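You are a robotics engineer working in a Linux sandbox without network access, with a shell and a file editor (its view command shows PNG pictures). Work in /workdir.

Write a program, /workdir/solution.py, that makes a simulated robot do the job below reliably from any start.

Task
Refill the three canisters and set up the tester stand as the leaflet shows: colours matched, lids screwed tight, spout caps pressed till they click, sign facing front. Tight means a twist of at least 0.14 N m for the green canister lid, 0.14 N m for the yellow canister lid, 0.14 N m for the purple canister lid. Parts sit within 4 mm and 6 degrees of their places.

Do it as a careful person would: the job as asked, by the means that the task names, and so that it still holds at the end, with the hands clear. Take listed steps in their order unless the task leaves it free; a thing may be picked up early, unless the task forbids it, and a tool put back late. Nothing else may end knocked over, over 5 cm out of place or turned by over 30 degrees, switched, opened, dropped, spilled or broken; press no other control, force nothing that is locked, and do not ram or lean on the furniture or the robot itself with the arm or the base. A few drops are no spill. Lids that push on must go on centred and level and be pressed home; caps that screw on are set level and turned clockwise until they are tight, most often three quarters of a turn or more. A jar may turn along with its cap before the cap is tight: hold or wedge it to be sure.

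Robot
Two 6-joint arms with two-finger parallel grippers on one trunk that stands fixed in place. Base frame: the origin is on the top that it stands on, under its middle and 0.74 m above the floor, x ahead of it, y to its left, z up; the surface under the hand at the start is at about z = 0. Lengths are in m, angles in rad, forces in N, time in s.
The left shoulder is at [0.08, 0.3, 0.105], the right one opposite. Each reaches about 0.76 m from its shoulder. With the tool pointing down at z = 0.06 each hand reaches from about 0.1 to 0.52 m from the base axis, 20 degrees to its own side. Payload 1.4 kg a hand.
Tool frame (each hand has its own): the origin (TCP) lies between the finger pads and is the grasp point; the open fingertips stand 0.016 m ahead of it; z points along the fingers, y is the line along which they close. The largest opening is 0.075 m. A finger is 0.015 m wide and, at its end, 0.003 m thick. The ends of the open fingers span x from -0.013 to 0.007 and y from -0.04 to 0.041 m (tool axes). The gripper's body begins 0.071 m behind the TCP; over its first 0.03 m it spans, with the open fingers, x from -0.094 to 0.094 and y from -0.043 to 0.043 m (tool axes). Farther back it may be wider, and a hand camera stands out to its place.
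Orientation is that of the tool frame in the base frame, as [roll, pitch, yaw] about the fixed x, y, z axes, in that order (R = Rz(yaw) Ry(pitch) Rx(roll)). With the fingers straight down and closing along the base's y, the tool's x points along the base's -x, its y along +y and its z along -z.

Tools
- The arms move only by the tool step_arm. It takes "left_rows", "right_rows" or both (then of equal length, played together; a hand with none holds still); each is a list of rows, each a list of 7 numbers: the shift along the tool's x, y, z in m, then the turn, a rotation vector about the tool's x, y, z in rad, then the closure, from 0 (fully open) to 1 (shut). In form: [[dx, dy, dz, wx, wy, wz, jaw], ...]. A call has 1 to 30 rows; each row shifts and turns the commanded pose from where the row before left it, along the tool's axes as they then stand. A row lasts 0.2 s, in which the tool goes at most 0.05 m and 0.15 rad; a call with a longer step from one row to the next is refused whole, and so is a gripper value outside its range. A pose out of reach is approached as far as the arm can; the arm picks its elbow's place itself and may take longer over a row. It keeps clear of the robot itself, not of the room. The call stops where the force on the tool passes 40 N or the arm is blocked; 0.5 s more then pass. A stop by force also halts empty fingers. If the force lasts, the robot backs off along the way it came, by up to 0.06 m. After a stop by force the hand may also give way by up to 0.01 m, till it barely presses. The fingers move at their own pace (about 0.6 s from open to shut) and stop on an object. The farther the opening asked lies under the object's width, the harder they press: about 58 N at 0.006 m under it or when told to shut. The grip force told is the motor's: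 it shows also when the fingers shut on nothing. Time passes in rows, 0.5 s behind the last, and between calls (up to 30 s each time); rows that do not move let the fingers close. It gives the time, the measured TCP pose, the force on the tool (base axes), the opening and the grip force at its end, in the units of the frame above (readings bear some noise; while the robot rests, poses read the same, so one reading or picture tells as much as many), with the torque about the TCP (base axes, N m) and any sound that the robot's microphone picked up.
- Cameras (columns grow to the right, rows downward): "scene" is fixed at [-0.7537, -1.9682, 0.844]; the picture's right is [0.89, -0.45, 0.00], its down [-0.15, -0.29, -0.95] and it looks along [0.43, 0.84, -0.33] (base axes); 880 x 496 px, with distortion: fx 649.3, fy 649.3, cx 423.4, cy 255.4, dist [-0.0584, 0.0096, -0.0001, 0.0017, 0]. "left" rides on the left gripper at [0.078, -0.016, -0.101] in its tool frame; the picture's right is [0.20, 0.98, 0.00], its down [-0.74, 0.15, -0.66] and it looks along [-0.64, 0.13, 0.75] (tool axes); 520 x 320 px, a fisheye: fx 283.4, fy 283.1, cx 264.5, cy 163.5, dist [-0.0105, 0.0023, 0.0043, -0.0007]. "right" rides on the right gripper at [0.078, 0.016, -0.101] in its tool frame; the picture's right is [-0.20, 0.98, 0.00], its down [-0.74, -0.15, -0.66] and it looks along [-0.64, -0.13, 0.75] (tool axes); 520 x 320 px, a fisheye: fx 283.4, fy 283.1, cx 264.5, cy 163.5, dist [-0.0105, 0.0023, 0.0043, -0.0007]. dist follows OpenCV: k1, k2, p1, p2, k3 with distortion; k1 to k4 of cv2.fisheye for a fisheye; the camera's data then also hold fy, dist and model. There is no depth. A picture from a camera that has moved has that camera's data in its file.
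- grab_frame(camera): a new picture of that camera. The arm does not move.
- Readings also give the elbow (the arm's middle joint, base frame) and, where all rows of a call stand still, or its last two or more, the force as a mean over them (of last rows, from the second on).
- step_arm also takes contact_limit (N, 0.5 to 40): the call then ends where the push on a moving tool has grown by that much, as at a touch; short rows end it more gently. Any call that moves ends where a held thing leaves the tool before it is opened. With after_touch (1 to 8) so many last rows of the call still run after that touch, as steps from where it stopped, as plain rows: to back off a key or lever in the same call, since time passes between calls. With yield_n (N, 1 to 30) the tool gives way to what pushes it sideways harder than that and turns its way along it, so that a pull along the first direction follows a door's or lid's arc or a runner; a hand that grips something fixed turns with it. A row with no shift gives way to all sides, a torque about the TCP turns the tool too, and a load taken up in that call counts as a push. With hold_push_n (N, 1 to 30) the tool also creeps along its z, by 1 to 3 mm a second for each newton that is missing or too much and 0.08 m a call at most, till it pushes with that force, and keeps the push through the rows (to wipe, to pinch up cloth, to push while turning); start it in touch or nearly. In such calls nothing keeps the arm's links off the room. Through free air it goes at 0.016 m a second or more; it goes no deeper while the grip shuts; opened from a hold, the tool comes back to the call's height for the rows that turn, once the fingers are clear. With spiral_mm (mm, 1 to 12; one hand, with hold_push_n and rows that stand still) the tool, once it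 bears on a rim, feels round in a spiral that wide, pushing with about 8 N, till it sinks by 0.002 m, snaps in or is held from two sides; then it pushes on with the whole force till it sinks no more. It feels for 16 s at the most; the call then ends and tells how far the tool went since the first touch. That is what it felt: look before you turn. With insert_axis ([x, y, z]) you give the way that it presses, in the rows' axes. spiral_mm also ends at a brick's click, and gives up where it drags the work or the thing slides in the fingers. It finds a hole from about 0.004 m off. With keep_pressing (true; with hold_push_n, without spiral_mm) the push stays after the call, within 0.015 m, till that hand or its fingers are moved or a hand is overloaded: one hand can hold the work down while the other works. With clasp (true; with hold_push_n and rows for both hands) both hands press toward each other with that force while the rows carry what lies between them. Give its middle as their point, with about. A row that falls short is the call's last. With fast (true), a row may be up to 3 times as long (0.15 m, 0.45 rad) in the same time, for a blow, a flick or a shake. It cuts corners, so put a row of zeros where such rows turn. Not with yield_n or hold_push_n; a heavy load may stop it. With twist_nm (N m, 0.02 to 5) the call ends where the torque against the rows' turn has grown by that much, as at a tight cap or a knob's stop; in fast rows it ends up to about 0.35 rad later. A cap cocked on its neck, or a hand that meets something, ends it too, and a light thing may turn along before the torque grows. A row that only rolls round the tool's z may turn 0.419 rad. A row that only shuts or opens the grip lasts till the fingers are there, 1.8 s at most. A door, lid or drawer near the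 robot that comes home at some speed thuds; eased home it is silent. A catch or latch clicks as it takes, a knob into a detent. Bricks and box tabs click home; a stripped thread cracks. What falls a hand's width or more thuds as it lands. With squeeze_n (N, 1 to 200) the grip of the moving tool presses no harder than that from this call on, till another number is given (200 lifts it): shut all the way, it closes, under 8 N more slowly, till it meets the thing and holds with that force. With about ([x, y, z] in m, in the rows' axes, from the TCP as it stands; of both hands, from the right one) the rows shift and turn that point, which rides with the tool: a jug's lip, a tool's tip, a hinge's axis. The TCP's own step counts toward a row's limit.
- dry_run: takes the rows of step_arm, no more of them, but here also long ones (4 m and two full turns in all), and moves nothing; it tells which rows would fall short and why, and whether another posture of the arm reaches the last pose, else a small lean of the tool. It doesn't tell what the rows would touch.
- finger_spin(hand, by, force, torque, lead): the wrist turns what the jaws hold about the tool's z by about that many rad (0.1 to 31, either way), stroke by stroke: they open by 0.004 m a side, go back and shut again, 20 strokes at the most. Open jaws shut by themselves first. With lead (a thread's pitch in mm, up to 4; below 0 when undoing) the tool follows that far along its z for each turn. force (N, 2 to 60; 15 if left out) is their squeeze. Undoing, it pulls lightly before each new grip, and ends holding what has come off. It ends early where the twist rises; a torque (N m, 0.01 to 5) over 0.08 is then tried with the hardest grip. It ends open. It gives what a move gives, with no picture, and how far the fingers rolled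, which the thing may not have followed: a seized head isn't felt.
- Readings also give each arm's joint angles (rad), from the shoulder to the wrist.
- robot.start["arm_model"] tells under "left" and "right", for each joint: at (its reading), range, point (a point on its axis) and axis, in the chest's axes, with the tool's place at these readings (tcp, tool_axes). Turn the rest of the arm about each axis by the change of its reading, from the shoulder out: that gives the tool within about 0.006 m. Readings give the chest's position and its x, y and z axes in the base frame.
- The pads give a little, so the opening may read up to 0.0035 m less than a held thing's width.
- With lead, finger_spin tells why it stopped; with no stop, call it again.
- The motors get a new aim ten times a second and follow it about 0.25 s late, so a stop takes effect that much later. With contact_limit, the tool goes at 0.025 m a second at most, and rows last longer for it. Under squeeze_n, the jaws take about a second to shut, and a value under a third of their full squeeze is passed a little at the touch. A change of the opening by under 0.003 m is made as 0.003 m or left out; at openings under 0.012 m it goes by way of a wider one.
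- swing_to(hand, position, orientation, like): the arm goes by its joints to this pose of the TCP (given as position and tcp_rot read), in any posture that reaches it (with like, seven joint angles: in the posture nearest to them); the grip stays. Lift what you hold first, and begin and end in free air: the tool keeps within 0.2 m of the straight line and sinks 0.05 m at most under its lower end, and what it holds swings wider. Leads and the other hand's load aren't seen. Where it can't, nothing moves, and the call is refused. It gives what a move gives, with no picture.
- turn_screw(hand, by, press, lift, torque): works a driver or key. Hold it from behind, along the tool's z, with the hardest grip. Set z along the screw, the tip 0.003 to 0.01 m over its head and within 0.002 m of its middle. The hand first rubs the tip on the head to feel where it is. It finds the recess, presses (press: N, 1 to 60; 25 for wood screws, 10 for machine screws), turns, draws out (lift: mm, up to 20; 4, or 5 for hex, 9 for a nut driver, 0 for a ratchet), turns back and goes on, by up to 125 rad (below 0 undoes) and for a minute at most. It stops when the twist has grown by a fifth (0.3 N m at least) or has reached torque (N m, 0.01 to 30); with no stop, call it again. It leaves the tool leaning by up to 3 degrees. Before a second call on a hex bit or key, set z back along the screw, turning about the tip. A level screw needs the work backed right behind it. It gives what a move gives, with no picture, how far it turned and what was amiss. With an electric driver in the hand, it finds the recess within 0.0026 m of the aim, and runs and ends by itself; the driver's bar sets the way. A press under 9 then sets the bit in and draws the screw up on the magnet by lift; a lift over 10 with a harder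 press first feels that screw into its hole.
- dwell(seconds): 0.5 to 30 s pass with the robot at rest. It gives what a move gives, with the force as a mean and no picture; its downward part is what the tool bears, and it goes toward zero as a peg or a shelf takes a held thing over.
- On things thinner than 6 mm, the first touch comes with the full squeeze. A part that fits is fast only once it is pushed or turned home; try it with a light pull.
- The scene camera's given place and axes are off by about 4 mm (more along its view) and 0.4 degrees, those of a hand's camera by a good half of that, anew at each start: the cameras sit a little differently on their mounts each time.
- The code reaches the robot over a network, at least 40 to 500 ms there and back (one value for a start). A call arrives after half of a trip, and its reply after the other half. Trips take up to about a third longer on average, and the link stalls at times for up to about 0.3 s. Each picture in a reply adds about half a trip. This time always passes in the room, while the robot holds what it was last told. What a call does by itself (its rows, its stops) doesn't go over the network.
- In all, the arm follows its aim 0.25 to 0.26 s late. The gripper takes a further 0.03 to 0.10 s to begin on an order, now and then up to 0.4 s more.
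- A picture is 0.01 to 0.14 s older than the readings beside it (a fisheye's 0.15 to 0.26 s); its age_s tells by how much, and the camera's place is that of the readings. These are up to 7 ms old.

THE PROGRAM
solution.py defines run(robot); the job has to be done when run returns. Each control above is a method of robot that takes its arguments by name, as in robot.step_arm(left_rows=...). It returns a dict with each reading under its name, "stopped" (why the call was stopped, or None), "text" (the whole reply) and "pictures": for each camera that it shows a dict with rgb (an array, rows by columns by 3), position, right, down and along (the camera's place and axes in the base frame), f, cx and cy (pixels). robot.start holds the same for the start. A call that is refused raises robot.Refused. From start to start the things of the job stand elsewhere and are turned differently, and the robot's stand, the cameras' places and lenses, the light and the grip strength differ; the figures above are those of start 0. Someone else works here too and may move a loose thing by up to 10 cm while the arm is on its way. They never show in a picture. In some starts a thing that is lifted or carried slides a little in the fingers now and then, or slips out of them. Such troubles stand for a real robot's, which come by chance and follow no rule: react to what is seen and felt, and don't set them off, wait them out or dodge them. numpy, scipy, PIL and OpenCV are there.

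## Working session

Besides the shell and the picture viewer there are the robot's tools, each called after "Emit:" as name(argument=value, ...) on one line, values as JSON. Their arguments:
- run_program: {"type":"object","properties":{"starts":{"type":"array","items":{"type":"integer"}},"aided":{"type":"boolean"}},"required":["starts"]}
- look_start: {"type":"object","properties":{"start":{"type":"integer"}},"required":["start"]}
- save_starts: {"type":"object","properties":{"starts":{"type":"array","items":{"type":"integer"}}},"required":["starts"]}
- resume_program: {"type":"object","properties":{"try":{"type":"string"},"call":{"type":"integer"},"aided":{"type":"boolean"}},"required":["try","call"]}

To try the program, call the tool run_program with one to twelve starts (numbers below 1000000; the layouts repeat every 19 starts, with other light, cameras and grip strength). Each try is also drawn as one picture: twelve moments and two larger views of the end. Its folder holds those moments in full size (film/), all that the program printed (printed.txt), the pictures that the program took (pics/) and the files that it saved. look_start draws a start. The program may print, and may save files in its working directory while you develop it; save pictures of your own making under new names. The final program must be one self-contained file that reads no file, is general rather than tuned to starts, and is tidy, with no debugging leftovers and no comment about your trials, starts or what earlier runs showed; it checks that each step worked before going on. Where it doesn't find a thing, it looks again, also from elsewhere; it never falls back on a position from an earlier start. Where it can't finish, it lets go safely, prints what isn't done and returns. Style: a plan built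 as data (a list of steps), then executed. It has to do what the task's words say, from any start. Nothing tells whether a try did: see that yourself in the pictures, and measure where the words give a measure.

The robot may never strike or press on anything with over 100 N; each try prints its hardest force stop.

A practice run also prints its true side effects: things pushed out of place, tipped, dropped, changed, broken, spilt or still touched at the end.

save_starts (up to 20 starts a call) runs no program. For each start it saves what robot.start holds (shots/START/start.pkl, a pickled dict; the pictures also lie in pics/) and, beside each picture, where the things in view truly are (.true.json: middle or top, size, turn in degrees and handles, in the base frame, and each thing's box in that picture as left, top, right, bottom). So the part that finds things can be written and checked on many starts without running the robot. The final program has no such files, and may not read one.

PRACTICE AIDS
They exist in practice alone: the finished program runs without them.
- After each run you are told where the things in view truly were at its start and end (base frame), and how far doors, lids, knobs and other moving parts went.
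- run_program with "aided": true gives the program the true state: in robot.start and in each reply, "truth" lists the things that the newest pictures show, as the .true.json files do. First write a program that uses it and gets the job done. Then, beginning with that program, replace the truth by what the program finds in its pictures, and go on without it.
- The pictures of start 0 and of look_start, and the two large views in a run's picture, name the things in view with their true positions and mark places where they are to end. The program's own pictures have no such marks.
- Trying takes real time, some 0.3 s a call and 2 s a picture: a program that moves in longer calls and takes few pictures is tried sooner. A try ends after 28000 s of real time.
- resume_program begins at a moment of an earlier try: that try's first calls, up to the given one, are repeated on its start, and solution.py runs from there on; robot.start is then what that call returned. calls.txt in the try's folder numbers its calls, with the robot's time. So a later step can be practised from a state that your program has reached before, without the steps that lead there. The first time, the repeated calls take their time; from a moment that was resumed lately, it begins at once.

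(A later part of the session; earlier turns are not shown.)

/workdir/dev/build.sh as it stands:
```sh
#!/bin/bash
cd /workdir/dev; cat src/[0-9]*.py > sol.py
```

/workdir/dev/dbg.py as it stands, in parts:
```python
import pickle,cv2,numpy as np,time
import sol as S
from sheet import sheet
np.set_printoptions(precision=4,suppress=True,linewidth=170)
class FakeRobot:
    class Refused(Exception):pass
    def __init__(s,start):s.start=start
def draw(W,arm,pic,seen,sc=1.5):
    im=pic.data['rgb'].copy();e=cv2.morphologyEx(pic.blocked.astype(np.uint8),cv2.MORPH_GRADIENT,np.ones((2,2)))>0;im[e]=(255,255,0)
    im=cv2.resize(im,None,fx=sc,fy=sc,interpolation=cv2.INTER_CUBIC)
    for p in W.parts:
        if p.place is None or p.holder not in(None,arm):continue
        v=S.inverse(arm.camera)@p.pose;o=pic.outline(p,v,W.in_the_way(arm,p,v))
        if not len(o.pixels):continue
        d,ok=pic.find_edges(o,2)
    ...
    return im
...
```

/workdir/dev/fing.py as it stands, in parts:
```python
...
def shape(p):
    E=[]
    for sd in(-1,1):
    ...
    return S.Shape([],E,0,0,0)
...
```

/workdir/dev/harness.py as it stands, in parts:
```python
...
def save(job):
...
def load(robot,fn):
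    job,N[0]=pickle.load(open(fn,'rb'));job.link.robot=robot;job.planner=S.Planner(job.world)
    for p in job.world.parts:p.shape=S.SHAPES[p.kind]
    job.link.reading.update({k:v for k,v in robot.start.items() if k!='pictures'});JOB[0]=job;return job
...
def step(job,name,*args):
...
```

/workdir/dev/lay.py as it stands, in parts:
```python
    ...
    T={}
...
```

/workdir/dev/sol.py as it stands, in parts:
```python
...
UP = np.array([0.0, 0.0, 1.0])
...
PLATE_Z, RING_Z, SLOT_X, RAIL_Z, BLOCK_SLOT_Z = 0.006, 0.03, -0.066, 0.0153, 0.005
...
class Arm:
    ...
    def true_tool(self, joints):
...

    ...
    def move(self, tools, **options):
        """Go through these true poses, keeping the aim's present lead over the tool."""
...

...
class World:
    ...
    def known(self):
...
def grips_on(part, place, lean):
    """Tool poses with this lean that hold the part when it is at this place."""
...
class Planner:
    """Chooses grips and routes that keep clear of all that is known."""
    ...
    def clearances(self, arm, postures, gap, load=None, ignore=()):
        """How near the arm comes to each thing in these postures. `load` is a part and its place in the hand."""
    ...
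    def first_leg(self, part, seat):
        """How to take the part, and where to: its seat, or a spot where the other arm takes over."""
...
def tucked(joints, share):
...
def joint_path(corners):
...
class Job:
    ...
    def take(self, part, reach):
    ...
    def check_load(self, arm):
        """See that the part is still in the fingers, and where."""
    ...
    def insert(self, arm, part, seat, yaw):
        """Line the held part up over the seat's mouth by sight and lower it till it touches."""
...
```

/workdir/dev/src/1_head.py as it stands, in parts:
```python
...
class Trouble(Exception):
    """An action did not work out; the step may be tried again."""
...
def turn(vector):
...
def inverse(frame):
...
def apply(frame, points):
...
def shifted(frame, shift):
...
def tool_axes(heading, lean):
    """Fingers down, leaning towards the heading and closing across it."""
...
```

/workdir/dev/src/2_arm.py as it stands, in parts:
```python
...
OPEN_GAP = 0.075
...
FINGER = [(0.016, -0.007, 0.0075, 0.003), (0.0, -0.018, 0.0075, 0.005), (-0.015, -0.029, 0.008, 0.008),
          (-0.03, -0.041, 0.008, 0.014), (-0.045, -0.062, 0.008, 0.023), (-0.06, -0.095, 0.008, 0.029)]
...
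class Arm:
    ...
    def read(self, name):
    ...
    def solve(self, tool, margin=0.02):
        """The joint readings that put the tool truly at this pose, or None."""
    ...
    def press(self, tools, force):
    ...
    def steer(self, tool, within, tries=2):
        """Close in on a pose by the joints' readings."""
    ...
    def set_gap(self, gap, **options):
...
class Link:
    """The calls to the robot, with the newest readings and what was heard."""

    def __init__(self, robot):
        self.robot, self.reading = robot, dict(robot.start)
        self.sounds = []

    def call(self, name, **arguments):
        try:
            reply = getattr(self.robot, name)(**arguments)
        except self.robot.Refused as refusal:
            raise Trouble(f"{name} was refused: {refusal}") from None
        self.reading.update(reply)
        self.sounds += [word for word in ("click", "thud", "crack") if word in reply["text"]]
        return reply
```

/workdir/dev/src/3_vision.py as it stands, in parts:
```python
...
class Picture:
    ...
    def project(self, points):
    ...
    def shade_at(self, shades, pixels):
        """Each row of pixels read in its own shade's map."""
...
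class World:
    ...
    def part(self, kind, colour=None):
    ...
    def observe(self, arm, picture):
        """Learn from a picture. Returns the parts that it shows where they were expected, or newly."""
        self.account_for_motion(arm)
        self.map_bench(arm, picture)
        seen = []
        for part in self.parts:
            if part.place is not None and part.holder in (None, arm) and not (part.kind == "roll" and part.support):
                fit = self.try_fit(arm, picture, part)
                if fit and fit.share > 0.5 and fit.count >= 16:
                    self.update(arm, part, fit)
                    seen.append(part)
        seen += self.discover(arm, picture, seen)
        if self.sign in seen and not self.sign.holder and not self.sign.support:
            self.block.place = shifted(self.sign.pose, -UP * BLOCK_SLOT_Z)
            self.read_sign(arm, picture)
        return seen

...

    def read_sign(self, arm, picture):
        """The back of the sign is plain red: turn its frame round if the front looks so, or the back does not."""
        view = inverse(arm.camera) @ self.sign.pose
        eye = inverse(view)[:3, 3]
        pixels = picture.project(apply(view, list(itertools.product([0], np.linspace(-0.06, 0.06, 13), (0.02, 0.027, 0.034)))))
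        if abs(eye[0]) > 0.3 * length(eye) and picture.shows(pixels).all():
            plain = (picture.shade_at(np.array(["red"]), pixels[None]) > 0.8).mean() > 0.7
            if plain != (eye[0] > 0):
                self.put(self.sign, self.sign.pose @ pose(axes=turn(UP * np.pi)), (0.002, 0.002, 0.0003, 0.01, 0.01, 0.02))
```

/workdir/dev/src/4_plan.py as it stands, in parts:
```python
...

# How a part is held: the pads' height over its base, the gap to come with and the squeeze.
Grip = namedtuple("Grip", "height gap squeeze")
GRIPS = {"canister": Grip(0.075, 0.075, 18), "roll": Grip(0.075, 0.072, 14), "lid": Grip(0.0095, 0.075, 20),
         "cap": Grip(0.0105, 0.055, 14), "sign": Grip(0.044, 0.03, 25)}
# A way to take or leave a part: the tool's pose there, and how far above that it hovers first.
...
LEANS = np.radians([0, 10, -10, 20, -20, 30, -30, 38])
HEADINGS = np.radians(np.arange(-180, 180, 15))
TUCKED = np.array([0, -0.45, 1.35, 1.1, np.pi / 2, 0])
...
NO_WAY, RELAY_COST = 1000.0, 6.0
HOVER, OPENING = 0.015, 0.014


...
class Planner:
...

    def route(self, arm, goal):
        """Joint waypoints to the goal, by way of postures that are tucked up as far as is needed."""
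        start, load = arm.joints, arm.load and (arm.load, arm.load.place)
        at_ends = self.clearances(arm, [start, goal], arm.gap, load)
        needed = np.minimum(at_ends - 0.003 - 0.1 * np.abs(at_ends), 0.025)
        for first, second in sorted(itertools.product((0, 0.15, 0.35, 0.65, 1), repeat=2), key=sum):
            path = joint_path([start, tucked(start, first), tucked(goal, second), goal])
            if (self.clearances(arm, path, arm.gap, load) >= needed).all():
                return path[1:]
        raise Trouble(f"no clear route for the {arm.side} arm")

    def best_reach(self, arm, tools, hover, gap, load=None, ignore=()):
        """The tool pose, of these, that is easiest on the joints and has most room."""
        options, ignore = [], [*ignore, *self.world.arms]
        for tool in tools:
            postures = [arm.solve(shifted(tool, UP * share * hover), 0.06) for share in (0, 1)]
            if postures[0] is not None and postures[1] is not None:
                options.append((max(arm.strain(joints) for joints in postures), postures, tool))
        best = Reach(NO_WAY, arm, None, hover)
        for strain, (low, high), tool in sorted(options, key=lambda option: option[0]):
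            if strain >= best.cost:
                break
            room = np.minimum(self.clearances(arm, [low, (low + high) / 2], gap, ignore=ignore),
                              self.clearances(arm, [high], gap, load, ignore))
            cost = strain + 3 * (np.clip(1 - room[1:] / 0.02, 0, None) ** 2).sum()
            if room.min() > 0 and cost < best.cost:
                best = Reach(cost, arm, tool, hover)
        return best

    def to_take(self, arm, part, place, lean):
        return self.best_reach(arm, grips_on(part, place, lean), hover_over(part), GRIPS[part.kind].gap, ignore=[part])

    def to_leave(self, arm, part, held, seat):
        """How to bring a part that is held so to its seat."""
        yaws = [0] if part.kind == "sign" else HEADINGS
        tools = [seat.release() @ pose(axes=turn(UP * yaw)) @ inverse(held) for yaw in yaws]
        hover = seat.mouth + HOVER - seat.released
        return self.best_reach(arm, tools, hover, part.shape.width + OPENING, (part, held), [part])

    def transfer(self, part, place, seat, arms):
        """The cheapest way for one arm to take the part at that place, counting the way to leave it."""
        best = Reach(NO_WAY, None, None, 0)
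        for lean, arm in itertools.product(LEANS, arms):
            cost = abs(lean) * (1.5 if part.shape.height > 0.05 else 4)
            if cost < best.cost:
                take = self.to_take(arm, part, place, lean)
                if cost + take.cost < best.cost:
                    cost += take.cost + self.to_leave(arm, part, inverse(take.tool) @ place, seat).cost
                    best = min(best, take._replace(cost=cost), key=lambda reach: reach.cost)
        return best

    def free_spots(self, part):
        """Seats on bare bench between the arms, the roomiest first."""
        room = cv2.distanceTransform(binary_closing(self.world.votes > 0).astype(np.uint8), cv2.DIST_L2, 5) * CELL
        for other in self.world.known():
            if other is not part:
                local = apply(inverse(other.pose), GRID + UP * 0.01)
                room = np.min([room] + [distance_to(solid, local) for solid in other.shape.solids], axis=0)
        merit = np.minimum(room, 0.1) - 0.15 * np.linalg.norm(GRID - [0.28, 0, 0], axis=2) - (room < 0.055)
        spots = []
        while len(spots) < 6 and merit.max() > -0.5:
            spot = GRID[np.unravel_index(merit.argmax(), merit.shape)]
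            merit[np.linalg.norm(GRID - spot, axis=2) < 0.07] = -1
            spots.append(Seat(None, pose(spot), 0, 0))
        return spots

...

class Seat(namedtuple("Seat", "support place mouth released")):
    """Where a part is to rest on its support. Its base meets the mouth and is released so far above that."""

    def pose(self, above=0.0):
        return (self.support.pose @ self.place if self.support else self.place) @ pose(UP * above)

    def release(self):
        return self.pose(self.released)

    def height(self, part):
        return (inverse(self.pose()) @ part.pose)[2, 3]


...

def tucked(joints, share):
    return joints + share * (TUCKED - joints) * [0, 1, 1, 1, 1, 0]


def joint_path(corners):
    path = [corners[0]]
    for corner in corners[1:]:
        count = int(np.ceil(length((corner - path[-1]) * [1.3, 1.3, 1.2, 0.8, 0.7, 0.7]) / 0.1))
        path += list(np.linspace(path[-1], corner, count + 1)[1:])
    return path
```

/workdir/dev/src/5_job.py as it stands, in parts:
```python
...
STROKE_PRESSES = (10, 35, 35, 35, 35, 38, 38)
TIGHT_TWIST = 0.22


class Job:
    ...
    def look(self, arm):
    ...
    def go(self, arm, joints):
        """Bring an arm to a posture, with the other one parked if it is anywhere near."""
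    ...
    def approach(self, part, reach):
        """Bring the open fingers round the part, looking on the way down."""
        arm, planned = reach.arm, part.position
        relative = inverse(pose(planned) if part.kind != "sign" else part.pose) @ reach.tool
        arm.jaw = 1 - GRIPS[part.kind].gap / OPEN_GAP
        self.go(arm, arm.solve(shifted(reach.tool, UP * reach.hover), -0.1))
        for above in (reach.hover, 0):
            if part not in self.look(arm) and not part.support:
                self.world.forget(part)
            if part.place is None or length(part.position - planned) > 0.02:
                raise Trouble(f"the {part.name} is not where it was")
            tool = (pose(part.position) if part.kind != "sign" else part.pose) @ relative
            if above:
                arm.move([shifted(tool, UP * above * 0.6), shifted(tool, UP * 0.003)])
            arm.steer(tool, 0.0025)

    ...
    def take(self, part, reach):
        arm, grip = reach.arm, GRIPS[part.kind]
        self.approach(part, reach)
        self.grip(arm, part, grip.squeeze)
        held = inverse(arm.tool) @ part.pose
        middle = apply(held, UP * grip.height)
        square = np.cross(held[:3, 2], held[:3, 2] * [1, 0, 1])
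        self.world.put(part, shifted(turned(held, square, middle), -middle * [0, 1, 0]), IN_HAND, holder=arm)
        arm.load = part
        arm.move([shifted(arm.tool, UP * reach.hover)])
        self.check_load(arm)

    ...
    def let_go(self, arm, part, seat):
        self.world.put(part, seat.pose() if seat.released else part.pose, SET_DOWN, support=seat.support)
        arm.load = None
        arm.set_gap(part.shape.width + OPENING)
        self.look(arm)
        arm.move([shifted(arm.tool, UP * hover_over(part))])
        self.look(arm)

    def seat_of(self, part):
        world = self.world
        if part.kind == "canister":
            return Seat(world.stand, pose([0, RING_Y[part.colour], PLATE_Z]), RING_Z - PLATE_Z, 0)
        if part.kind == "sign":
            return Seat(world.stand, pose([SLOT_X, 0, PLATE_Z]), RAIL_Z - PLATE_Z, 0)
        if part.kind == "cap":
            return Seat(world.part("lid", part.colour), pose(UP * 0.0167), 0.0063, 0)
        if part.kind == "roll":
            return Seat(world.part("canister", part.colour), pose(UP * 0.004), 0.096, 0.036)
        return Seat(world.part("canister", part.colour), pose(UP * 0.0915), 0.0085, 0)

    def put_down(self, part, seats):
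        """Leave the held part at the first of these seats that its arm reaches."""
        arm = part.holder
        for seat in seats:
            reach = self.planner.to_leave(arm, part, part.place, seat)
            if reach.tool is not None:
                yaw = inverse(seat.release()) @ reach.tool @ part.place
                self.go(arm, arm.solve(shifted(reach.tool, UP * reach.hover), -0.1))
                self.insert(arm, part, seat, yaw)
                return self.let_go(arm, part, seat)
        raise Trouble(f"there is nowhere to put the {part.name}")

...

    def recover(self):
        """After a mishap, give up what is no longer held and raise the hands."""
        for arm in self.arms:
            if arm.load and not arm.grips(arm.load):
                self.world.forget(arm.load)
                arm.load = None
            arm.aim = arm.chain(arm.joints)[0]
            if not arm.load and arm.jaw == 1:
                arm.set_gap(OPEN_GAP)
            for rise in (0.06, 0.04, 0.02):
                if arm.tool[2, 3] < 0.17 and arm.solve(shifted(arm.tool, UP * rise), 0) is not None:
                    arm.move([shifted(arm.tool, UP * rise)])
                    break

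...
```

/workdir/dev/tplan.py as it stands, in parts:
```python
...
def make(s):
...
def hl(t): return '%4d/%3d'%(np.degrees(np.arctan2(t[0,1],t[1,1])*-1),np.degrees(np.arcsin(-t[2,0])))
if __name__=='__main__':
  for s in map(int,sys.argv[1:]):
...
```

View /workdir/pics/a.png

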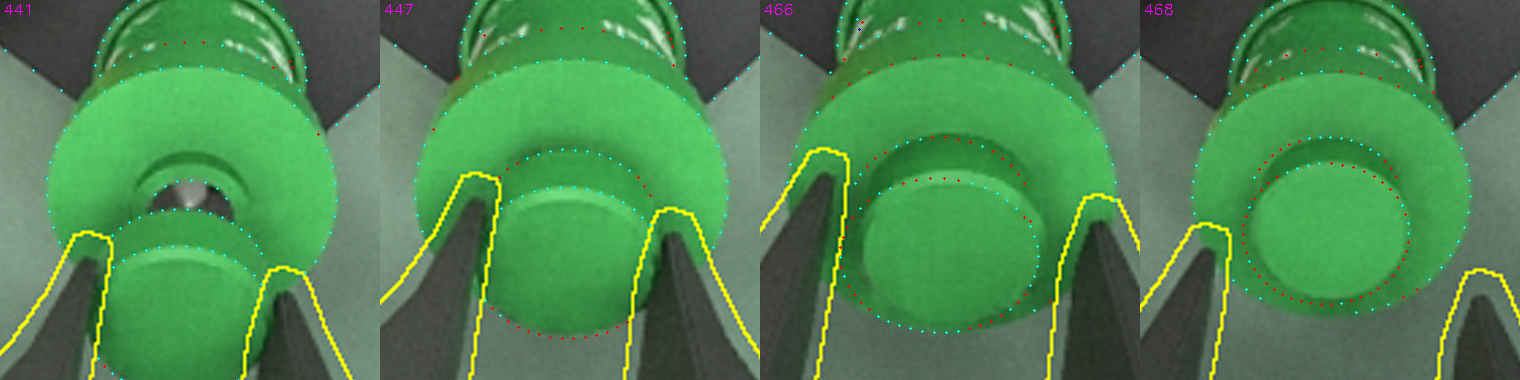

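```bash
cd /workdir/dev; python - <<'E'
import re
def sub(fn,a,b,n=1):
    s=open(fn).read();assert s.count(a)>=1,(fn,a);open(fn,'w').write(s.replace(a,b) if n==0 else s.replace(a,b,n))
f='src/2_arm.py'
sub(f,'''        self.sounds = []
''','''        self.snapped = False
''')
sub(f,'''        self.sounds += [word for word in ("click", "thud", "crack") if word in reply["text"]]
''','''        self.snapped |= any(sound in reply["text"] for sound in ("snap", "click"))
''')
sub(f,'''"""The calls to the robot, with the newest readings and what was heard."""''','''"""The calls to the robot, with the newest readings and whether something was heard to snap in."""''')
f='src/3_vision.py'
sub(f,'''not (part.kind == "roll" and part.support)''','''not (part.support and part.kind in ("roll", "cap"))''')
sub(f,'''    def read_sign(self''','''    def is_capped(self, arm, picture, lid):
        """Whether the lid's own colour covers the dark hole of its spout."""
        hole = [[x, y, lid.shape.height] for x, y in itertools.product(np.linspace(-0.005, 0.005, 5), repeat=2)]
        pixels = picture.project(apply(inverse(arm.camera) @ lid.pose, hole))
        return (picture.shade_at(np.array([lid.colour]), pixels[None]) > 0.7).mean() > 0.9

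    def read_sign(self''')
f='src/4_plan.py'
sub(f,'''# How a part is held: the pads' height over its base, the gap to come with and the squeeze.
Grip = namedtuple("Grip", "height gap squeeze")
GRIPS = {"canister": Grip(0.075, 0.075, 18), "roll": Grip(0.075, 0.072, 14), "lid": Grip(0.0095, 0.075, 20),
         "cap": Grip(0.0105, 0.055, 14), "sign": Grip(0.044, 0.03, 25)}''','''# How a part is held: the pads' height over its base, the gaps to come and to leave with, the
# squeeze, and what it costs to lean the hand.
Grip = namedtuple("Grip", "height coming leaving squeeze lean_cost")
GRIPS = {"canister": Grip(0.075, 0.075, 0.067, 18, 1.5), "roll": Grip(0.075, 0.072, 0.058, 14, 1.5),
         "lid": Grip(0.0095, 0.075, 0.075, 20, 4), "cap": Grip(0.0105, 0.055, 0.047, 14, 4),
         "sign": Grip(0.043, 0.03, 0.011, 40, 20)}''')
sub(f,'''HOVER, OPENING = 0.015, 0.014
''','')
sub(f,'''    def best_reach(self, arm, tools, hover, gap, load=None, ignore=()):''','''    def best_reach(self, arm, tools, hover, gap, load=None, ignore=(), margin=0.07):''')
sub(f,'''UP * share * hover), 0.06)''','''UP * share * hover), margin)''')
sub(f,'''GRIPS[part.kind].gap, ignore=[part])''','''GRIPS[part.kind].coming, ignore=[part])''')
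sub(f,'''    def to_leave(self, arm, part, held, seat):''','''    def to_leave(self, arm, part, held, seat, margin=0.07):''')
sub(f,'''        hover = seat.mouth + HOVER - seat.released
        return self.best_reach(arm, tools, hover, part.shape.width + OPENING, (part, held), [part])
''','''        return self.best_reach(arm, tools, seat.entry - seat.released, GRIPS[part.kind].leaving, (part, held), [part], margin)

    def to_press(self, cap):
        """How to set the lowest edge of the shut fingertips on the middle of a cap."""
        top = apply(cap.pose, UP * cap.shape.height)
        for lean in LEANS:
            tools = [pose(top, tool_axes(heading, lean)) @ pose([0.007 * np.sign(lean), 0, -FINGER[0][0]]) for heading in HEADINGS]
            reach = min((self.best_reach(arm, tools, 0.02, 0, ignore=[cap]) for arm in self.world.arms), key=lambda r: r.cost)
            if reach.tool is not None:
                return reach
        raise Trouble(f"no room to press the {cap.name}")
''')
sub(f,'''cost = abs(lean) * (1.5 if part.shape.height > 0.05 else 4)''','''cost = abs(lean) * GRIPS[part.kind].lean_cost''')
sub(f,'''Seat(None, pose(spot), 0, 0)''','''Seat(None, pose(spot), 0.015, 0, 0)''')
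sub(f,'''"support place mouth released")):
    """Where a part is to rest on its support. Its base meets the mouth and is released so far above that."""''','''"support place entry mouth released")):
    """Where a part is to rest on its support, and at what heights over that it comes in, meets the mouth and is released."""''')
f='src/5_job.py'
sub(f,'GRIPS[part.kind].gap / OPEN_GAP','GRIPS[part.kind].coming / OPEN_GAP')
sub(f,'arm.set_gap(part.shape.width + OPENING)','arm.set_gap(GRIPS[part.kind].leaving)')
sub(f,'PLATE_Z]), RING_Z - PLATE_Z, 0)','PLATE_Z]), 0.039, RING_Z - PLATE_Z, 0)')
sub(f,'pose([SLOT_X, 0, PLATE_Z]), RAIL_Z - PLATE_Z, 0)','pose([SLOT_X, 0, PLATE_Z], turn([0, -0.035, 0])), 0.06, RAIL_Z - PLATE_Z, 0)')
sub(f,'pose(UP * 0.0167), 0.0063, 0)','pose(UP * 0.017), 0.021, 0.006, 0.001)')
sub(f,'pose(UP * 0.004), 0.096, 0.036)','pose(UP * 0.004), 0.111, 0.096, 0.036)')
sub(f,'pose(UP * 0.0915), 0.0085, 0)','pose(UP * 0.0915), 0.0235, 0.0085, 0)')
sub(f,'reach = self.planner.to_leave(arm, part, part.place, seat)','reach = self.planner.to_leave(arm, part, part.place, seat, 0)')
sub(f,'''        arm.load = part
''','''        arm.load, self.link.snapped = part, False
''')
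sub(f,'''    def recover(self):''','''    def press(self, cap):
        """Unless the cap has snapped in already, press on it with the shut fingertips till it does."""
        lid = cap.support
        if self.link.snapped:
            return
        cap.place = self.seat_of(cap).release()
        reach = self.planner.to_press(cap)
        arm, relative = reach.arm, pose(-lid.position) @ reach.tool
        arm.jaw = 1.0
        self.go(arm, arm.solve(shifted(reach.tool, UP * reach.hover), -0.1))
        for above in (0.008, 0.005):
            self.look(arm)
            arm.steer(pose(lid.position + UP * above) @ relative, 0.0015)
        tool = pose(lid.position) @ relative
        for force in CAP_PRESSES:
            if not self.link.snapped:
                arm.press([tool], force)
        arm.press([tool, shifted(tool, UP * reach.hover)], 0)
        if not self.link.snapped:
            raise Trouble(f"the {cap.name} does not click")

    def recover(self):''')
sub(f,'''TIGHT_TWIST = 0.22
''','''TIGHT_TWIST = 0.22
CAP_PRESSES = (4, 14, 22, 30, 38)
''')
sub('harness.py',"job.link.robot=robot;","job.link.robot=robot;job.link.snapped=getattr(job.link,'snapped',False);")
E
./build.sh; python tplan.py 0 1 5 7 18 2>&1 | grep -E "layout|cap|sign|FAIL|Error|line"
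```

```text
layout 0
   lid l   14/-10>-149 c2.5 14/25 | r   75/ 10>  45 c2.1 27/16 | l  -14/  0> -59 c0.0 12/11 RELAY | FAIL no clear route for the right arm
   cap r  -29/ 20>  45 c5.3 16/25 | r  -29/ 10>  45 c4.1 13/24 | r  -59/  0> -45 c3.4 16/22
   sign r   90/  0>  90 c5.1 21/5
layout 1
   cap r  -29/ 10>  45 c4.1 12/22 | r  -59/  0>  90 c3.4 16/29 | r  -29/  0>  45 c3.3 16/16
   sign r  119/  0>  90 c5.2 20/6
layout 5
   cap r   14/  0>  59 c0.0 14/22 RELAY | l  -14/  0>-120 c3.6 25/25 | l  -75/ 20> -45 c5.3 26/14 | r    0/ 10>  45 c4.1 11/17
   sign l -100/  0> -90 c5.2 21/8
layout 7
   cap l  -59/  0>  90 c3.4 16/25 | l  -14/  0>  45 c3.3 16/15 | l   14/  0>  29 c3.5 26/21
   sign FAIL no clear route for the left arm
layout 18
   cap l -119/  0>  30 c3.6 24/26 | l -165/  0>  60 c3.7 27/31 | r  -14/ 20>  45 c5.2 14/24
   sign l  -98/  0> -90 c5.1 21/5
```

```bash
cd /workdir/dev; cat > troute.py <<'E'
from tplan import *
import itertools
_r=S.Planner.route
def names(P,arm):
    n=['bench','wall','leaflet','pole','self']
    for p in P.world.known():
        if not p.holder:n+=[p.name]*len(p.shape.solids)
    return n+['other']
def route(self,arm,goal):
    try:return _r(self,arm,goal)
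    except S.Trouble:
        start,load=arm.joints,arm.load and (arm.load,arm.load.place);N=names(self,arm)
        e=self.clearances(arm,[start,goal],arm.gap,load);need=np.minimum(e-.003-.1*abs(e),.025);print('start',start.round(2),'goal',goal.round(2),'load',arm.load and arm.load.name, 'gap',arm.gap)
        for a,b in((0,0),(0,.15),(0,.35),(.35,.35),(1,.35),(1,1)):
            c=self.clearances(arm,S.joint_path([start,S.tucked(start,a),S.tucked(goal,b),goal]),arm.gap,load)
            print('  ',a,b,[(N[i],round(c[i]*1e3),round(need[i]*1e3)) for i in np.where(c<need)[0]])
        raise
S.Planner.route=route
exec(open('tplan.py').read().split("if __name__=='__main__':")[1].replace('\n  ','\n'))
E
python troute.py 0 7 | grep -vE "^   (cani|roll|cap)" | cut -c1-220
```

```text
layout 0
start [-0.1  -0.45  1.35  1.1   1.57  0.  ] goal [1.26 0.7  1.11 1.33 1.57 0.73] load None gap 0.0751
   0 0 [('green lid', 18, 25)]
   0 0.15 [('pole', 18, 25)]
   0 0.35 [('pole', -6, 25)]
   0.35 0.35 [('pole', -6, 25)]
   1 0.35 [('pole', -6, 25)]
   1 1 [('pole', -20, 25)]
   lid l   14/-10>-149 c2.5 14/25 | r   75/ 10>  45 c2.1 27/16 | l  -14/  0> -59 c0.0 12/11 RELAY | FAIL no clear route for the right arm
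   sign r   90/  0>  90 c5.1 21/5
   t 7.0
layout 7
   lid l   59/ 10>  29 c2.4 25/20 | l   59/  0>  29 c1.5 16/15 | l   59/  0>   0 c1.5 19/25
start [-0.89 -0.19  2.12  1.21  1.57  0.7 ] goal [-0.35 -0.23  2.06  1.28  1.56  1.22] load sign gap 0.0749
   0 0 [('green lid', 20, 25), ('green cap', 25, 25)]
   0 0.15 [('green lid', -1, 25), ('green lid', 18, 25), ('yellow lid', 2, 9), ('purple lid', 13, 25), ('green canister', 4, 25), ('purple canister', 18, 25), ('green roll', 18, 25), ('yellow roll', 13, 17), ('purple rol
   0 0.35 [('green lid', -1, 25), ('green lid', 12, 25), ('yellow lid', 3, 9), ('purple lid', 12, 25), ('green canister', 9, 25), ('purple canister', 16, 25), ('green roll', 23, 25), ('green roll', 20, 25), ('yellow roll
   0.35 0.35 [('green lid', -1, 25), ('green lid', 12, 25), ('yellow lid', 5, 9), ('purple lid', 12, 25), ('green canister', 9, 25), ('purple canister', 16, 25), ('green roll', 23, 25), ('green roll', 20, 25), ('yellow r
   1 0.35 [('green lid', -1, 25), ('green lid', 12, 25), ('yellow lid', 5, 9), ('purple lid', 12, 25), ('green canister', 9, 25), ('purple canister', 16, 25), ('green roll', 23, 25), ('green roll', 20, 25), ('yellow roll
   1 1 [('green lid', 6, 25), ('green lid', 7, 25), ('yellow lid', 6, 9), ('purple lid', 11, 25), ('green canister', 15, 25), ('purple canister', 16, 25), ('green roll', 21, 25), ('green roll', 18, 25), ('yellow roll', 1
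   sign FAIL no clear route for the left arm
   t 7.5
```

```bash
cd /workdir/dev; python - <<'E'
def sub(fn,a,b,n=1):
    s=open(fn).read();assert s.count(a)>=1,(fn,a);open(fn,'w').write(s.replace(a,b) if n==0 else s.replace(a,b,n))
f='src/4_plan.py'
s=open(f).read();i=s.index('    def route(self');j=s.index('    def best_reach')
s=s[:i]+'''    def route(self, arm, goal):
        """Joint waypoints to the goal: the shortest way over raised postures that has room, or else the roomiest."""
        start, load = arm.joints, arm.load and (arm.load, arm.load.place)
        at_ends = self.clearances(arm, [start, goal], arm.gap, load)
        paths = [joint_path([start, first, second, goal]) for first in raised(arm, start) for second in raised(arm, goal)]
        best_room, best = 0.005, None
        for path in sorted(paths, key=len):
            room = self.clearances(arm, path, arm.gap, load)
            room = room[room < at_ends - 0.003 - 0.1 * np.abs(at_ends)].min(initial=1)
            if room > best_room:
                best_room, best = room, path[1:]
            if room > 0.025:
                break
        if best is None:
            raise Trouble(f"no clear route for the {arm.side} arm")
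        return best

'''+s[j:]
i=s.index('def tucked(');j=s.index('def joint_path')
s=s[:i]+'''def raised(arm, joints):
    """This posture, and others with the hand straight above it or the arm tucked up."""
    above = [arm.solve(shifted(arm.true_tool(joints), UP * rise)) for rise in (0.04, 0.08, 0.13)]
    tucked = [joints + share * (TUCKED - joints) * [0, 1, 1, 1, 1, 0] for share in (0, 0.2, 0.45, 1)]
    return tucked + [posture for posture in above if posture is not None]


'''+s[j:]
open(f,'w').write(s)
sub(f,'''        return self.best_reach(arm, tools, seat.entry - seat.released, GRIPS[part.kind].leaving, (part, held), [part], margin)''',
'''        ignore = [part, seat.support] if part.kind == "cap" else [part]
        return self.best_reach(arm, tools, seat.entry - seat.released, GRIPS[part.kind].leaving, (part, held), ignore, margin)''')
E
./build.sh; nproc; seq 0 18 | xargs -P 6 -I{} sh -c 'OMP_NUM_THREADS=1 python tplan.py {} > /tmp/tp{}.txt 2>&1'; for i in $(seq 0 18); do echo $i $(grep -c RELAY /tmp/tp$i.txt) $(grep -oE "FAIL.*|Error.*" /tmp/tp$i.txt) $(grep -E "sign|  t " /tmp/tp$i.txt) maxc $(grep -oE " c[0-9]+\.[0-9]" /tmp/tp$i.txt | tr -d ' c' | sort -n | tail -3); done
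```

```text
2
0 1 sign r 90/ 0> 90 c5.1 20/5 t 21.9 maxc 2.3 2.5 5.1
1 1 sign r 119/ 0> 90 c5.2 20/6 t 20.8 maxc 2.9 3.0 5.2
2 1 sign l -117/ 29> -90 c13.0 27/4 t 19.9 maxc 2.7 2.9 13.0
3 1 sign r 98/ 0> 90 c5.1 23/8 t 24.7 maxc 2.4 3.0 5.1
4 1 sign l -72/ 0> -90 c5.1 23/5 t 20.6 maxc 2.3 2.6 5.1
5 1 sign l -100/ 0> -90 c5.2 21/8 t 22.3 maxc 2.1 3.9 5.2
6 1 sign l -73/ 0> -89 c5.2 17/8 t 19.5 maxc 2.3 2.5 5.2
7 0 sign l 91/ 0> 90 c5.3 16/12 t 17.4 maxc 2.4 2.4 5.3
8 1 sign l -52/ 0> -90 c5.1 18/10 t 21.7 maxc 2.3 2.6 5.1
9 1 sign l -101/ 0> -90 c5.2 20/8 t 20.0 maxc 2.6 3.3 5.2
10 0 sign r 87/ 0> 90 c5.1 19/7 t 16.2 maxc 2.0 3.1 5.1
11 1 sign l -87/ 0> -90 c5.1 20/9 t 21.0 maxc 2.2 3.8 5.1
12 0 sign r 61/ 0> 90 c5.1 17/8 t 19.8 maxc 2.6 3.3 5.1
13 0 sign r 81/ 0> 90 c5.1 20/7 t 16.8 maxc 2.7 3.6 5.1
14 2 sign l -91/ 0> -90 c5.2 20/9 t 24.4 maxc 2.4 2.5 5.2
15 2 sign r 94/ 0> 90 c5.2 21/5 t 20.9 maxc 2.4 2.8 5.2
16 0 sign l -82/ 0> -90 c5.1 20/5 t 17.6 maxc 2.6 2.8 5.1
17 1 sign r 87/ 0> 90 c5.1 23/5 t 19.7 maxc 2.8 3.4 5.1
18 0 sign l -98/ 0> -90 c5.1 20/5 t 9.9 maxc 2.6 2.7 5.1
```

```bash
cd /workdir/dev; cat > t2.py <<'E'
from tplan import *
for s in [2]:
    J=make(s);W=J.world;P=J.planner
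    for kind in('canister','roll','lid','cap'):
        for c in S.COLOURS:
            p=W.part(kind,c);seat=J.seat_of(p);p.place=S.shifted(seat.pose(),-S.UP*.005*(kind=='lid'));p.support=seat.support
    p=W.sign;seat=J.seat_of(p);print(p.position)
    for a in J.arms:
        for lean in S.LEANS:
            for t in S.grips_on(p,p.pose,lean):
                u=seat.pose()@S.inverse(p.pose)@t
                q=[a.solve(S.shifted(k,S.UP*h),-.3) for k,h in((t,0),(t,.037),(u,0),(u,.06))]
                if all(k is not None for k in q):
                    sl=[np.minimum(k-a.limits[:,0],a.limits[:,1]-k) for k in q]
                    if min(map(min,sl))>0: print(a.side,hl(t),[(int(k.argmin()),round(k.min(),2)) for k in sl],[round(P.clearances(a,[k],.011,ignore=[p]+J.arms).min()*1e3) for k in q])
E
python t2.py
```

```text
[ 0.172 -0.197  0.005]
left -117/ 29 [(3, np.float64(0.67)), (3, np.float64(0.52)), (3, np.float64(0.81)), (3, np.float64(0.57))] [22, 53, 10, 27]
left -117/ 38 [(3, np.float64(0.88)), (3, np.float64(0.75)), (3, np.float64(1.06)), (3, np.float64(0.83))] [21, 58, 11, 27]
right   63/  0 [(3, np.float64(0.46)), (3, np.float64(0.3)), (3, np.float64(0.52)), (3, np.float64(0.28))] [0, 11, 9, 28]
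right   63/ 10 [(3, np.float64(0.54)), (3, np.float64(0.38)), (3, np.float64(0.6)), (3, np.float64(0.36))] [-13, 3, 9, 28]
right   63/-10 [(3, np.float64(0.37)), (3, np.float64(0.21)), (3, np.float64(0.43)), (3, np.float64(0.19))] [10, 17, -3, 28]
right   63/ 20 [(2, np.float64(0.52)), (3, np.float64(0.45)), (3, np.float64(0.67)), (3, np.float64(0.42))] [-24, -8, 10, 28]
right   63/-20 [(3, np.float64(0.28)), (3, np.float64(0.12)), (3, np.float64(0.33)), (3, np.float64(0.09))] [19, 21, -2, 26]
right   63/ 29 [(2, np.float64(0.42)), (3, np.float64(0.51)), (3, np.float64(0.72)), (3, np.float64(0.47))] [-33, -17, 10, 28]
right -117/-29 [(5, np.float64(0.11)), (5, np.float64(0.11)), (5, np.float64(0.46)), (3, np.float64(0.45))] [-23, -22, -2, 14]
right   63/ 38 [(2, np.float64(0.35)), (2, np.float64(0.5)), (2, np.float64(0.68)), (3, np.float64(0.49))] [-29, -27, 11, 27]
```

```bash
cd /workdir; cat > solution.py <<'E'
import sys;sys.path.insert(0,'/workdir/dev')
from ex import *
@guard
def run(robot):
    n={403:'017_start5',404:'017_start10'}
    k=403 if abs(robot.start['time']-pickle.load(open('/workdir/runs/017_start5/ck0403.pkl','rb'))[0].link.reading['time'])<.5 else 404
    job=load(robot,f'/workdir/runs/{n[k]}/ck{k:04d}.pkl');W=job.world
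    for c in S.COLOURS:
        step(job,'place','cap',c);step(job,'press','cap',c)
    save(job);sign=H.FOCUS[0]=W.sign;seat=job.seat_of(sign)
    reach,seat=job.planner.first_leg(sign,seat);arm=reach.arm
    job.take(sign,reach);save(job)
    reach=job.planner.to_leave(arm,sign,sign.place,seat,0)
    job.go(arm,arm.solve(S.shifted(reach.tool,S.UP*reach.hover),-.1))
    job.check_load(arm);save(job)
    arm.move([seat.pose(.03)@S.inverse(sign.place)]);job.check_load(arm);save(job)
E
```

```text
(no output)
```

Emit:
resume_program(try="017_start5", call=403, aided=true)

```text
start 5: the program ran to its end; ended at 896 s after 128 calls; force stops 1, the hardest at 42 N; side effects: none; picture: runs/019_start5/film.png
truly, at the start (base frame, m): green wipes canister middle [0.415, 0.334, 0.05], turned -91.0 degrees; green banded wipes roll middle [0.168, -0.121, 0.051], turned -60.0 degrees; yellow wipes canister middle [0.414, 0.424, 0.05], turned -52.0 degrees; yellow banded wipes roll middle [0.426, 0.036, 0.051], turned 80.0 degrees; purple wipes canister middle [0.452, 0.18, 0.05], turned -180.0 degrees; purple banded wipes roll middle [0.401, -0.269, 0.051], turned 162.0 degrees; tester sign middle [0.167, 0.059, 0.028], turned -100.0 degrees; green canister lid middle [0.305, 0.476, 0.012], turned -97.0 degrees; green spout cap middle [0.376, -0.166, 0.007], turned -164.0 degrees; yellow canister lid middle [0.207, 0.222, 0.012], turned -72.0 degrees; yellow spout cap middle [0.296, -0.166, 0.007], turned -12.0 degrees; purple canister lid middle [0.325, 0.333, 0.012], turned -84.0 degrees; purple spout cap middle [0.332, -0.317, 0.007], turned -108.0 degrees; black end cap middle [0.315, -0.525, 0.009], turned -98.0 degrees; tester stand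 leaflet middle [0.589, -0.08, 0.133], turned -91.0 degrees; slotted block middle [0.167, 0.059, 0.008], turned -100.0 degrees
truly, at the end (base frame, m): green wipes canister middle [0.336, 0.124, 0.056], turned 15.0 degrees; yellow wipes canister middle [0.336, 0.03, 0.056], turned 73.0 degrees; purple wipes canister middle [0.335, -0.065, 0.056], turned -45.0 degrees; purple banded wipes roll middle [0.334, -0.065, 0.061], turned 29.0 degrees; tester sign middle [0.167, 0.059, 0.028], turned -100.0 degrees; green canister lid middle [0.336, 0.124, 0.104], turned -156.0 degrees; green spout cap middle [0.336, 0.124, 0.117], turned -136.0 degrees; yellow canister lid middle [0.336, 0.03, 0.104], turned -141.0 degrees; yellow spout cap middle [0.336, 0.03, 0.118], turned -30.0 degrees; purple canister lid middle [0.335, -0.065, 0.104], turned -49.0 degrees; purple spout cap middle [0.332, -0.317, 0.007], turned -108.0 degrees; slotted block middle [0.167, 0.059, 0.008], turned -100.0 degrees; tester stand leaflet middle [0.589, -0.08, 0.133], turned -91.0 degrees; black end cap middle [0.315, -0.525, 0.009], turned -98.0 degrees
(m)
          ^^^^^^^^^^^^^^^^^^^^^
RuntimeError: the yellow cap does not click
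 531 ['488:); the commanded pose is now the measured one', '503:the yellow cap does not click', '517:the yellow cap does not click', '531:the yellow cap does not click']
```

```bash
cd /workdir; grep -vE "/travel" runs/019_start5/trace.txt | sed -n '12,95p' | cut -c1-215
```

```text
#418 look l d1.3/0.26 [ sta glid ylid plid gcap pcap] seat[ 2.3 0.9 20.1] tilt[-0.3 0.9] held[0. 0.1 7.5] true[0.337, 0.122, 0.138] tilt5
#419 down/insert/steer/move 1 l p[330.5 123.1 140.1] F[ 1. -2. 1.] M[0.02, 0.06, -0.05] g32.0/11.1 
#420 look l d0.3/0.10 [ sta glid ylid plid gcap] seat[ 1.1 0.4 13.4] tilt[-1.  1.1] held[0.4 0.1 7.3] true[0.336, 0.123, 0.131] tilt5
#421 down/insert/steer/move 1 l p[330.2 126. 136. ] F[ 3. -2. 1.] M[0.01, 0.01, -0.02] g32.0/10.1 
#422 down/insert/steer/move 1 l p[329.7 124.2 137. ] F[ 1. -0. -0.] M[0.0, 0.05, 0.0] g32.0/9.9 
#423 e/put_down/insert/move 1 {'contact_limit': 10} l p[331.8 122.6 130.5] F[-1. -1. 4.] M[0.02, 0.08, 0.01] g32.0/10.9 
#424 look l d1.6/0.33 [ sta glid ylid plid gcap] seat[-1.3 2.5 4.4] tilt[-0.3 -0.4] held[0.6 0.1 7.2] true[0.339, 0.125, 0.122] tilt3
#425 look l d0.2/0.05 [ sta glid ylid plid gcap] seat[-1.3 2.7 4.6] tilt[-0.7 -0.1] held[0.7 0.1 7.1] true[0.339, 0.125, 0.122] tilt3
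#426 down/insert/steer/move 1 l p[329.3 124.8 131.5] F[-0. 1. -1.] M[-0.03, 0.01, 0.0] g32.0/9.9 
#427 down/insert/steer/move 1 l p[328.6 122.6 136.9] F[ 0. 3. -2.] M[-0.03, 0.01, -0.02] g32.0/10.3 
#428 look l d0.3/0.09 [ sta glid ylid plid gcap] seat[ 1.7 -0.9 10.5] tilt[-0.4 0.5] held[0.7 0.1 7.2] true[0.335, 0.123, 0.128] tilt3
#429 down/insert/steer/move 1 l p[329.3 122.8 137.9] F[-0. 1. 0.] M[0.03, 0.04, 0.0] g32.0/10.3 
#430 down/insert/steer/move 1 l p[330. 122.9 138.8] F[0. 0. 0.] M[-0.03, 0.03, -0.03] g32.0/9.6 
#431 e/put_down/insert/move 1 {'contact_limit': 10} l p[330.2 123.7 127.8] F[ 1. -3. 1.] M[0.04, 0.06, -0.05] g32.0/9.5 
#432 look l d0.3/0.08 [ sta glid ylid plid gcap] seat[-0.6 0.6 1.1] tilt[ 0.1 -0.4] held[0.8 0.2 7.3] true[0.337, 0.125, 0.119] tilt5
#433 ut_down/let_go/set_gap 1 l p[329.8 124.3 126.8] F[ 2. -1. 1.] M[0.04, 0.08, -0.04] g46.8/0.1 
#434 look l d0.2/0.03 [ sta glid ylid plid] seat[ 0. -0. 0.] tilt[-0. 0.] true[0.335, 0.124, 0.118] tilt0
#435 e/put_down/let_go/move 1 l p[330.1 124.2 162.2] F[-2. 3. -3.] M[-0.07, -0.04, -0.03] g46.8/0.1 
#436 look l d0.5/0.16 [ sta glid ylid plid] seat[ 0. -0. 0.] tilt[-0. 0.] true[0.335, 0.124, 0.118] tilt0
== press ('cap', 'green') after call 436
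#439 look l d1.0/0.28 [ sta glid] seat[ 0. -0. 1.] tilt[ 0. -0.] true[0.335, 0.124, 0.118] tilt0
#440 tempt/press/steer/move 1 l p[333.1 126. 150.3] F[-1. -0. 1.] M[0.09, 0.05, -0.02] g0.0/12.8 
#441 tempt/press/steer/move 1 l p[331.8 124.8 146.9] F[-0. -0. 1.] M[0.02, 0.03, -0.03] g0.0/12.6 
#442 look l d0.5/0.13 [ sta glid ylid] seat[ 0. -0. 1.] tilt[0. 0.] true[0.335, 0.124, 0.118] tilt0
#443 tempt/press/steer/move 1 l p[332. 124.8 142.5] F[ 1. -0. 1.] M[0.02, 0.02, -0.02] g0.0/12.9 
#444 tempt/press/steer/move 1 l p[332.5 124.6 143.4] F[ 3. -1. 2.] M[0.03, 0.03, 0.02] g0.0/12.6 
#445 attempt/press/press 1 l p[332.6 125.8 138.9] F[1. 0. 5.] M[0.05, 0.03, -0.01] g0.0/13.3 
#446 attempt/press/press 1 l p[332.7 125.7 136.6] F[ 1. -1. 14.] M[-0.01, 0.11, -0.05] g0.0/13.3 heard: snap
#447 attempt/press/press 2 l p[332.1 126. 158.4] F[-3. 1. -3.] M[-0.04, -0.08, 0.01] g0.0/13.1 
== place ('cap', 'yellow') after call 447
#450 look l d2.3/0.29 [ sta plid ycap pcap rsig] true[0.296, -0.166, 0.007] tilt0
#451 ace/take/approach/move 2 l p[ 296.9 -162.1  16.4] F[ 1. -6. 4.] M[-0.02, 0.12, -0.03] g55.0/0.2 
#452 ke/approach/steer/move 1 l p[ 297.4 -164.  17. ] F[ 3. -8. 3.] M[-0.04, 0.11, 0.02] g55.0/0.0 
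#453 look l d0.7/0.02 [ sta ycap pcap] true[0.296, -0.166, 0.007] tilt0
#454 ke/approach/steer/move 1 l p[ 295.5 -166.5  15.7] F[ 3. -6. 2.] M[0.06, 0.08, 0.01] g55.0/0.0 
#455 ke/approach/steer/move 1 l p[ 295.1 -165.4  15.9] F[ 2. -6. 1.] M[0.0, 0.03, 0.01] g55.0/0.1 
#456 lace/take/grip/set_gap 1 {'squeeze_n': 14} l p[ 295.8 -164.1  17.3] F[0. 0. 1.] M[0.01, -0.02, -0.03] g32.0/15.4 
#457 ttempt/place/take/move 1 l p[ 295.8 -166.  58.8] F[-1. 7. -3.] M[-0.04, -0.03, -0.02] g32.0/15.2 
#458 look l d2.3/0.24 [ sta plid ycap pcap rsig] held[0.2 0. 7.3] true[0.297, -0.167, 0.051] tilt1
#460 look l d1.4/0.14 [ sta glid ylid plid ycap pcap rsig] seat[ 2.1 4.4 18. ] tilt[-0.7 0.7] held[0.2 0. 7.3] true[0.335, 0.026, 0.135] tilt1
#461 down/insert/steer/move 1 l p[331.7 31.7 139. ] F[ 2. -4. 2.] M[-0.02, 0.05, 0.05] g32.0/15.7 
#462 look l d0.9/0.14 [ sta glid ylid plid ycap pcap rsig] seat[ 1. -0. 12.3] tilt[0.2 0.4] held[0.4 0. 7.1] true[0.335, 0.03, 0.129] tilt0
#463 down/insert/steer/move 1 l p[333.  32. 137.5] F[ 2. -3. 1.] M[0.04, -0.01, 0.01] g32.0/15.5 
#464 down/insert/steer/move 1 l p[333.  32. 136.2] F[ 0. -1. 0.] M[-0.03, -0.01, 0.05] g32.0/15.0 
#465 e/put_down/insert/move 1 {'contact_limit': 10} l p[332.7 32.5 131.6] F[ 0. -0. 4.] M[-0.04, 0.02, 0.02] g32.0/15.6 
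#466 look l d0.6/0.10 [ sta glid ylid plid ycap pcap rsig] seat[-1.6 -1.2 5. ] tilt[ 0.5 -0.7] held[0.3 0. 7.3] true[0.337, 0.032, 0.122] tilt1
#467 look l d0.1/0.03 [ sta glid ylid plid ycap pcap rsig] seat[-1.6 -1.1 4.9] tilt[ 0.6 -0.7] held[0.2 0.1 7.5] true[0.337, 0.032, 0.122] tilt1
#468 down/insert/steer/move 1 l p[330.8 34.3 135.1] F[-3. 4. -3.] M[-0.04, -0.05, -0.03] g32.0/15.2 
#469 down/insert/steer/move 1 l p[332.5 31.8 140. ] F[-3. 3. -2.] M[0.0, -0.04, 0.03] g32.0/14.9 
#470 look l d0.9/0.20 [ sta glid ylid plid ycap pcap rsig] seat[-0.8 0.3 13.9] tilt[ 0.1 -0.2] held[0.3 0. 7.4] true[0.337, 0.031, 0.131] tilt0
#471 down/insert/steer/move 1 l p[333.  29.9 140.1] F[-2. 1. 0.] M[-0.02, -0.01, -0.02] g32.0/15.5 
#472 down/insert/steer/move 1 l p[332.  29.5 138.2] F[ 2. -1. 1.] M[0.01, -0.01, -0.01] g32.0/15.0 
#473 e/put_down/insert/move 1 {'contact_limit': 10} l p[332.8 29.8 127.6] F[ 2. -2. 5.] M[0.02, 0.08, -0.01] g32.0/15.3 
#474 look l d1.5/0.26 [ sta glid ylid plid ycap pcap rsig] seat[-0.9 0.1 0.4] tilt[ 0.4 -0.2] held[0.2 0.1 7.5] true[0.337, 0.031, 0.118] tilt0
#475 ut_down/let_go/set_gap 1 l p[332.  33. 124.7] F[-2. 2. 0.] M[-0.03, -0.02, -0.07] g47.2/0.1 
#476 look l d0.5/0.14 [ sta glid ylid plid pcap rsig] seat[ 0. -0. 0.] tilt[ 0. -0.] true[0.337, 0.031, 0.118] tilt0
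#477 e/put_down/let_go/move 1 l p[330.5 33. 158.4] F[-2. 4. -2.] M[-0.03, -0.02, 0.0] g47.2/0.1 
#478 look l d0.8/0.11 [ sta glid ylid plid pcap rsig] seat[ 0. -0. -0.] tilt[0. 0.] true[0.337, 0.031, 0.118] tilt0
== press ('cap', 'yellow') after call 478
#480 look l d1.0/0.29 [ sta glid ylid plid pcap] seat[0. 0. 1.] tilt[ 0. -0.] true[0.337, 0.031, 0.118] tilt0
#481 tempt/press/steer/move 1 l p[327.6 37.8 148.3] F[ 2. -2. 2.] M[0.07, 0.0, -0.05] g0.0/0.1 
#482 tempt/press/steer/move 1 l p[326.6 38.1 144.1] F[ 2. -2. 1.] M[0.0, 0.06, 0.01] g0.0/0.0 
#483 look l d0.2/0.14 [ sta glid ylid plid pcap] seat[0. 0. 1.] tilt[ 0. -0.] true[0.337, 0.031, 0.118] tilt0
#484 attempt/press/press 1 l p[325.1 39.3 139. ] F[ 1. -1. 6.] M[-0.01, 0.02, 0.03] g0.0/0.2 
#485 attempt/press/press 1 l p[325.1 39.9 137.1] F[ 1. -1. 13.] M[0.0, 0.04, 0.04] g0.0/0.2 
#486 attempt/press/press 1 l p[324.4 40.6 135.4] F[ 1. -1. 22.] M[0.03, 0.13, 0.03] g0.0/0.4 
#487 attempt/press/press 1 l p[323.2 41.6 132.6] F[-0. 1. 25.] M[0.13, 0.05, -0.01] g0.0/0.3 
#488 attempt/press/press 1 l p[324.1 39.4 138.1] F[ 0. -2. 7.] M[-0.02, -0.04, -0.01] g0.0/0.0 stops so far: 1, the hardest at 42 N stopped in row 1 (left hand): the force on the tool passed its limit at 42 N (the r
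!! TROUBLE the left arm was stopped in row 1 (left hand): the force on the tool passed its limit at 42 N (the readings are from after the stop); the commanded pose is now the measured one
the left arm was stopped in row 1 (left hand): the force on the tool passed its limit at 42 N (the readings are from after the stop); the commanded pose is now the measured one
#489 ttempt/recover/set_gap 1 l p[324.  38.8 139.6] F[-0. -0. -0.] M[-0.04, 0.01, 0.01] g74.9/0.1 stops so far: 1, the hardest at 42 N
#490 attempt/recover/move 1 l p[322.8 41.2 172.2] F[-5. 4. -4.] M[-0.02, -0.01, -0.01] g74.9/0.0 stops so far: 1, the hardest at 42 N
#492 look l d0.9/0.06 [ sta glid ylid plid pcap] seat[ 0. -0. 1.] tilt[ 0. -0.] true[0.337, 0.03, 0.118] tilt0
#493 tempt/press/steer/move 1 l p[326.3 39.5 147.8] F[ 1. -1. 1.] M[-0.01, 0.03, 0.03] g26.9/0.1 stops so far: 1, the hardest at 42 N
#494 tempt/press/steer/move 1 l p[327.1 40.2 147.1] F[ 0. 1. -1.] M[0.02, 0.05, -0.02] g8.6/0.1 stops so far: 1, the hardest at 42 N
#495 look l d0.3/0.18 [ sta glid ylid plid pcap] seat[ 0. -0. 1.] tilt[ 0. -0.] true[0.337, 0.03, 0.118] tilt0
#496 tempt/press/steer/move 1 l p[328.2 36.8 147.2] F[ 1. -0. 0.] M[0.03, 0.0, 0.0] g0.4/0.0 stops so far: 1, the hardest at 42 N
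#497 tempt/press/steer/move 1 l p[327.7 37.7 146. ] F[ 0. -0. 1.] M[0.03, 0.01, -0.03] g0.4/0.0 stops so far: 1, the hardest at 42 N
#498 attempt/press/press 1 l p[326.8 39.5 138.8] F[2. 0. 9.] M[0.03, 0.03, -0.06] g0.4/0.2 stops so far: 1, the hardest at 42 N
#499 attempt/press/press 1 l p[326.9 40.3 137.1] F[ 1. -0. 16.] M[0.04, 0.12, 0.01] g0.4/0.4 stops so far: 1, the hardest at 42 N
#500 attempt/press/press 1 l p[325.4 39.6 135.7] F[-2. 1. 21.] M[0.02, 0.04, -0.03] g0.4/0.4 stops so far: 1, the hardest at 42 N
#501 attempt/press/press 1 l p[324.1 41.5 130.1] F[-0. -0. 24.] M[0.09, 0.09, -0.02] g0.4/0.5 stops so far: 1, the hardest at 42 N
#502 attempt/press/press 1 l p[324.1 42.4 128.7] F[-1. -0. 34.] M[0.1, 0.07, 0.0] g0.4/0.5 stops so far: 1, the hardest at 42 N
#503 attempt/press/press 4 l p[325.5 42.2 151.5] F[-4. 4. -3.] M[-0.02, -0.05, 0.03] g0.4/0.0 stops so far: 1, the hardest at 42 N
```

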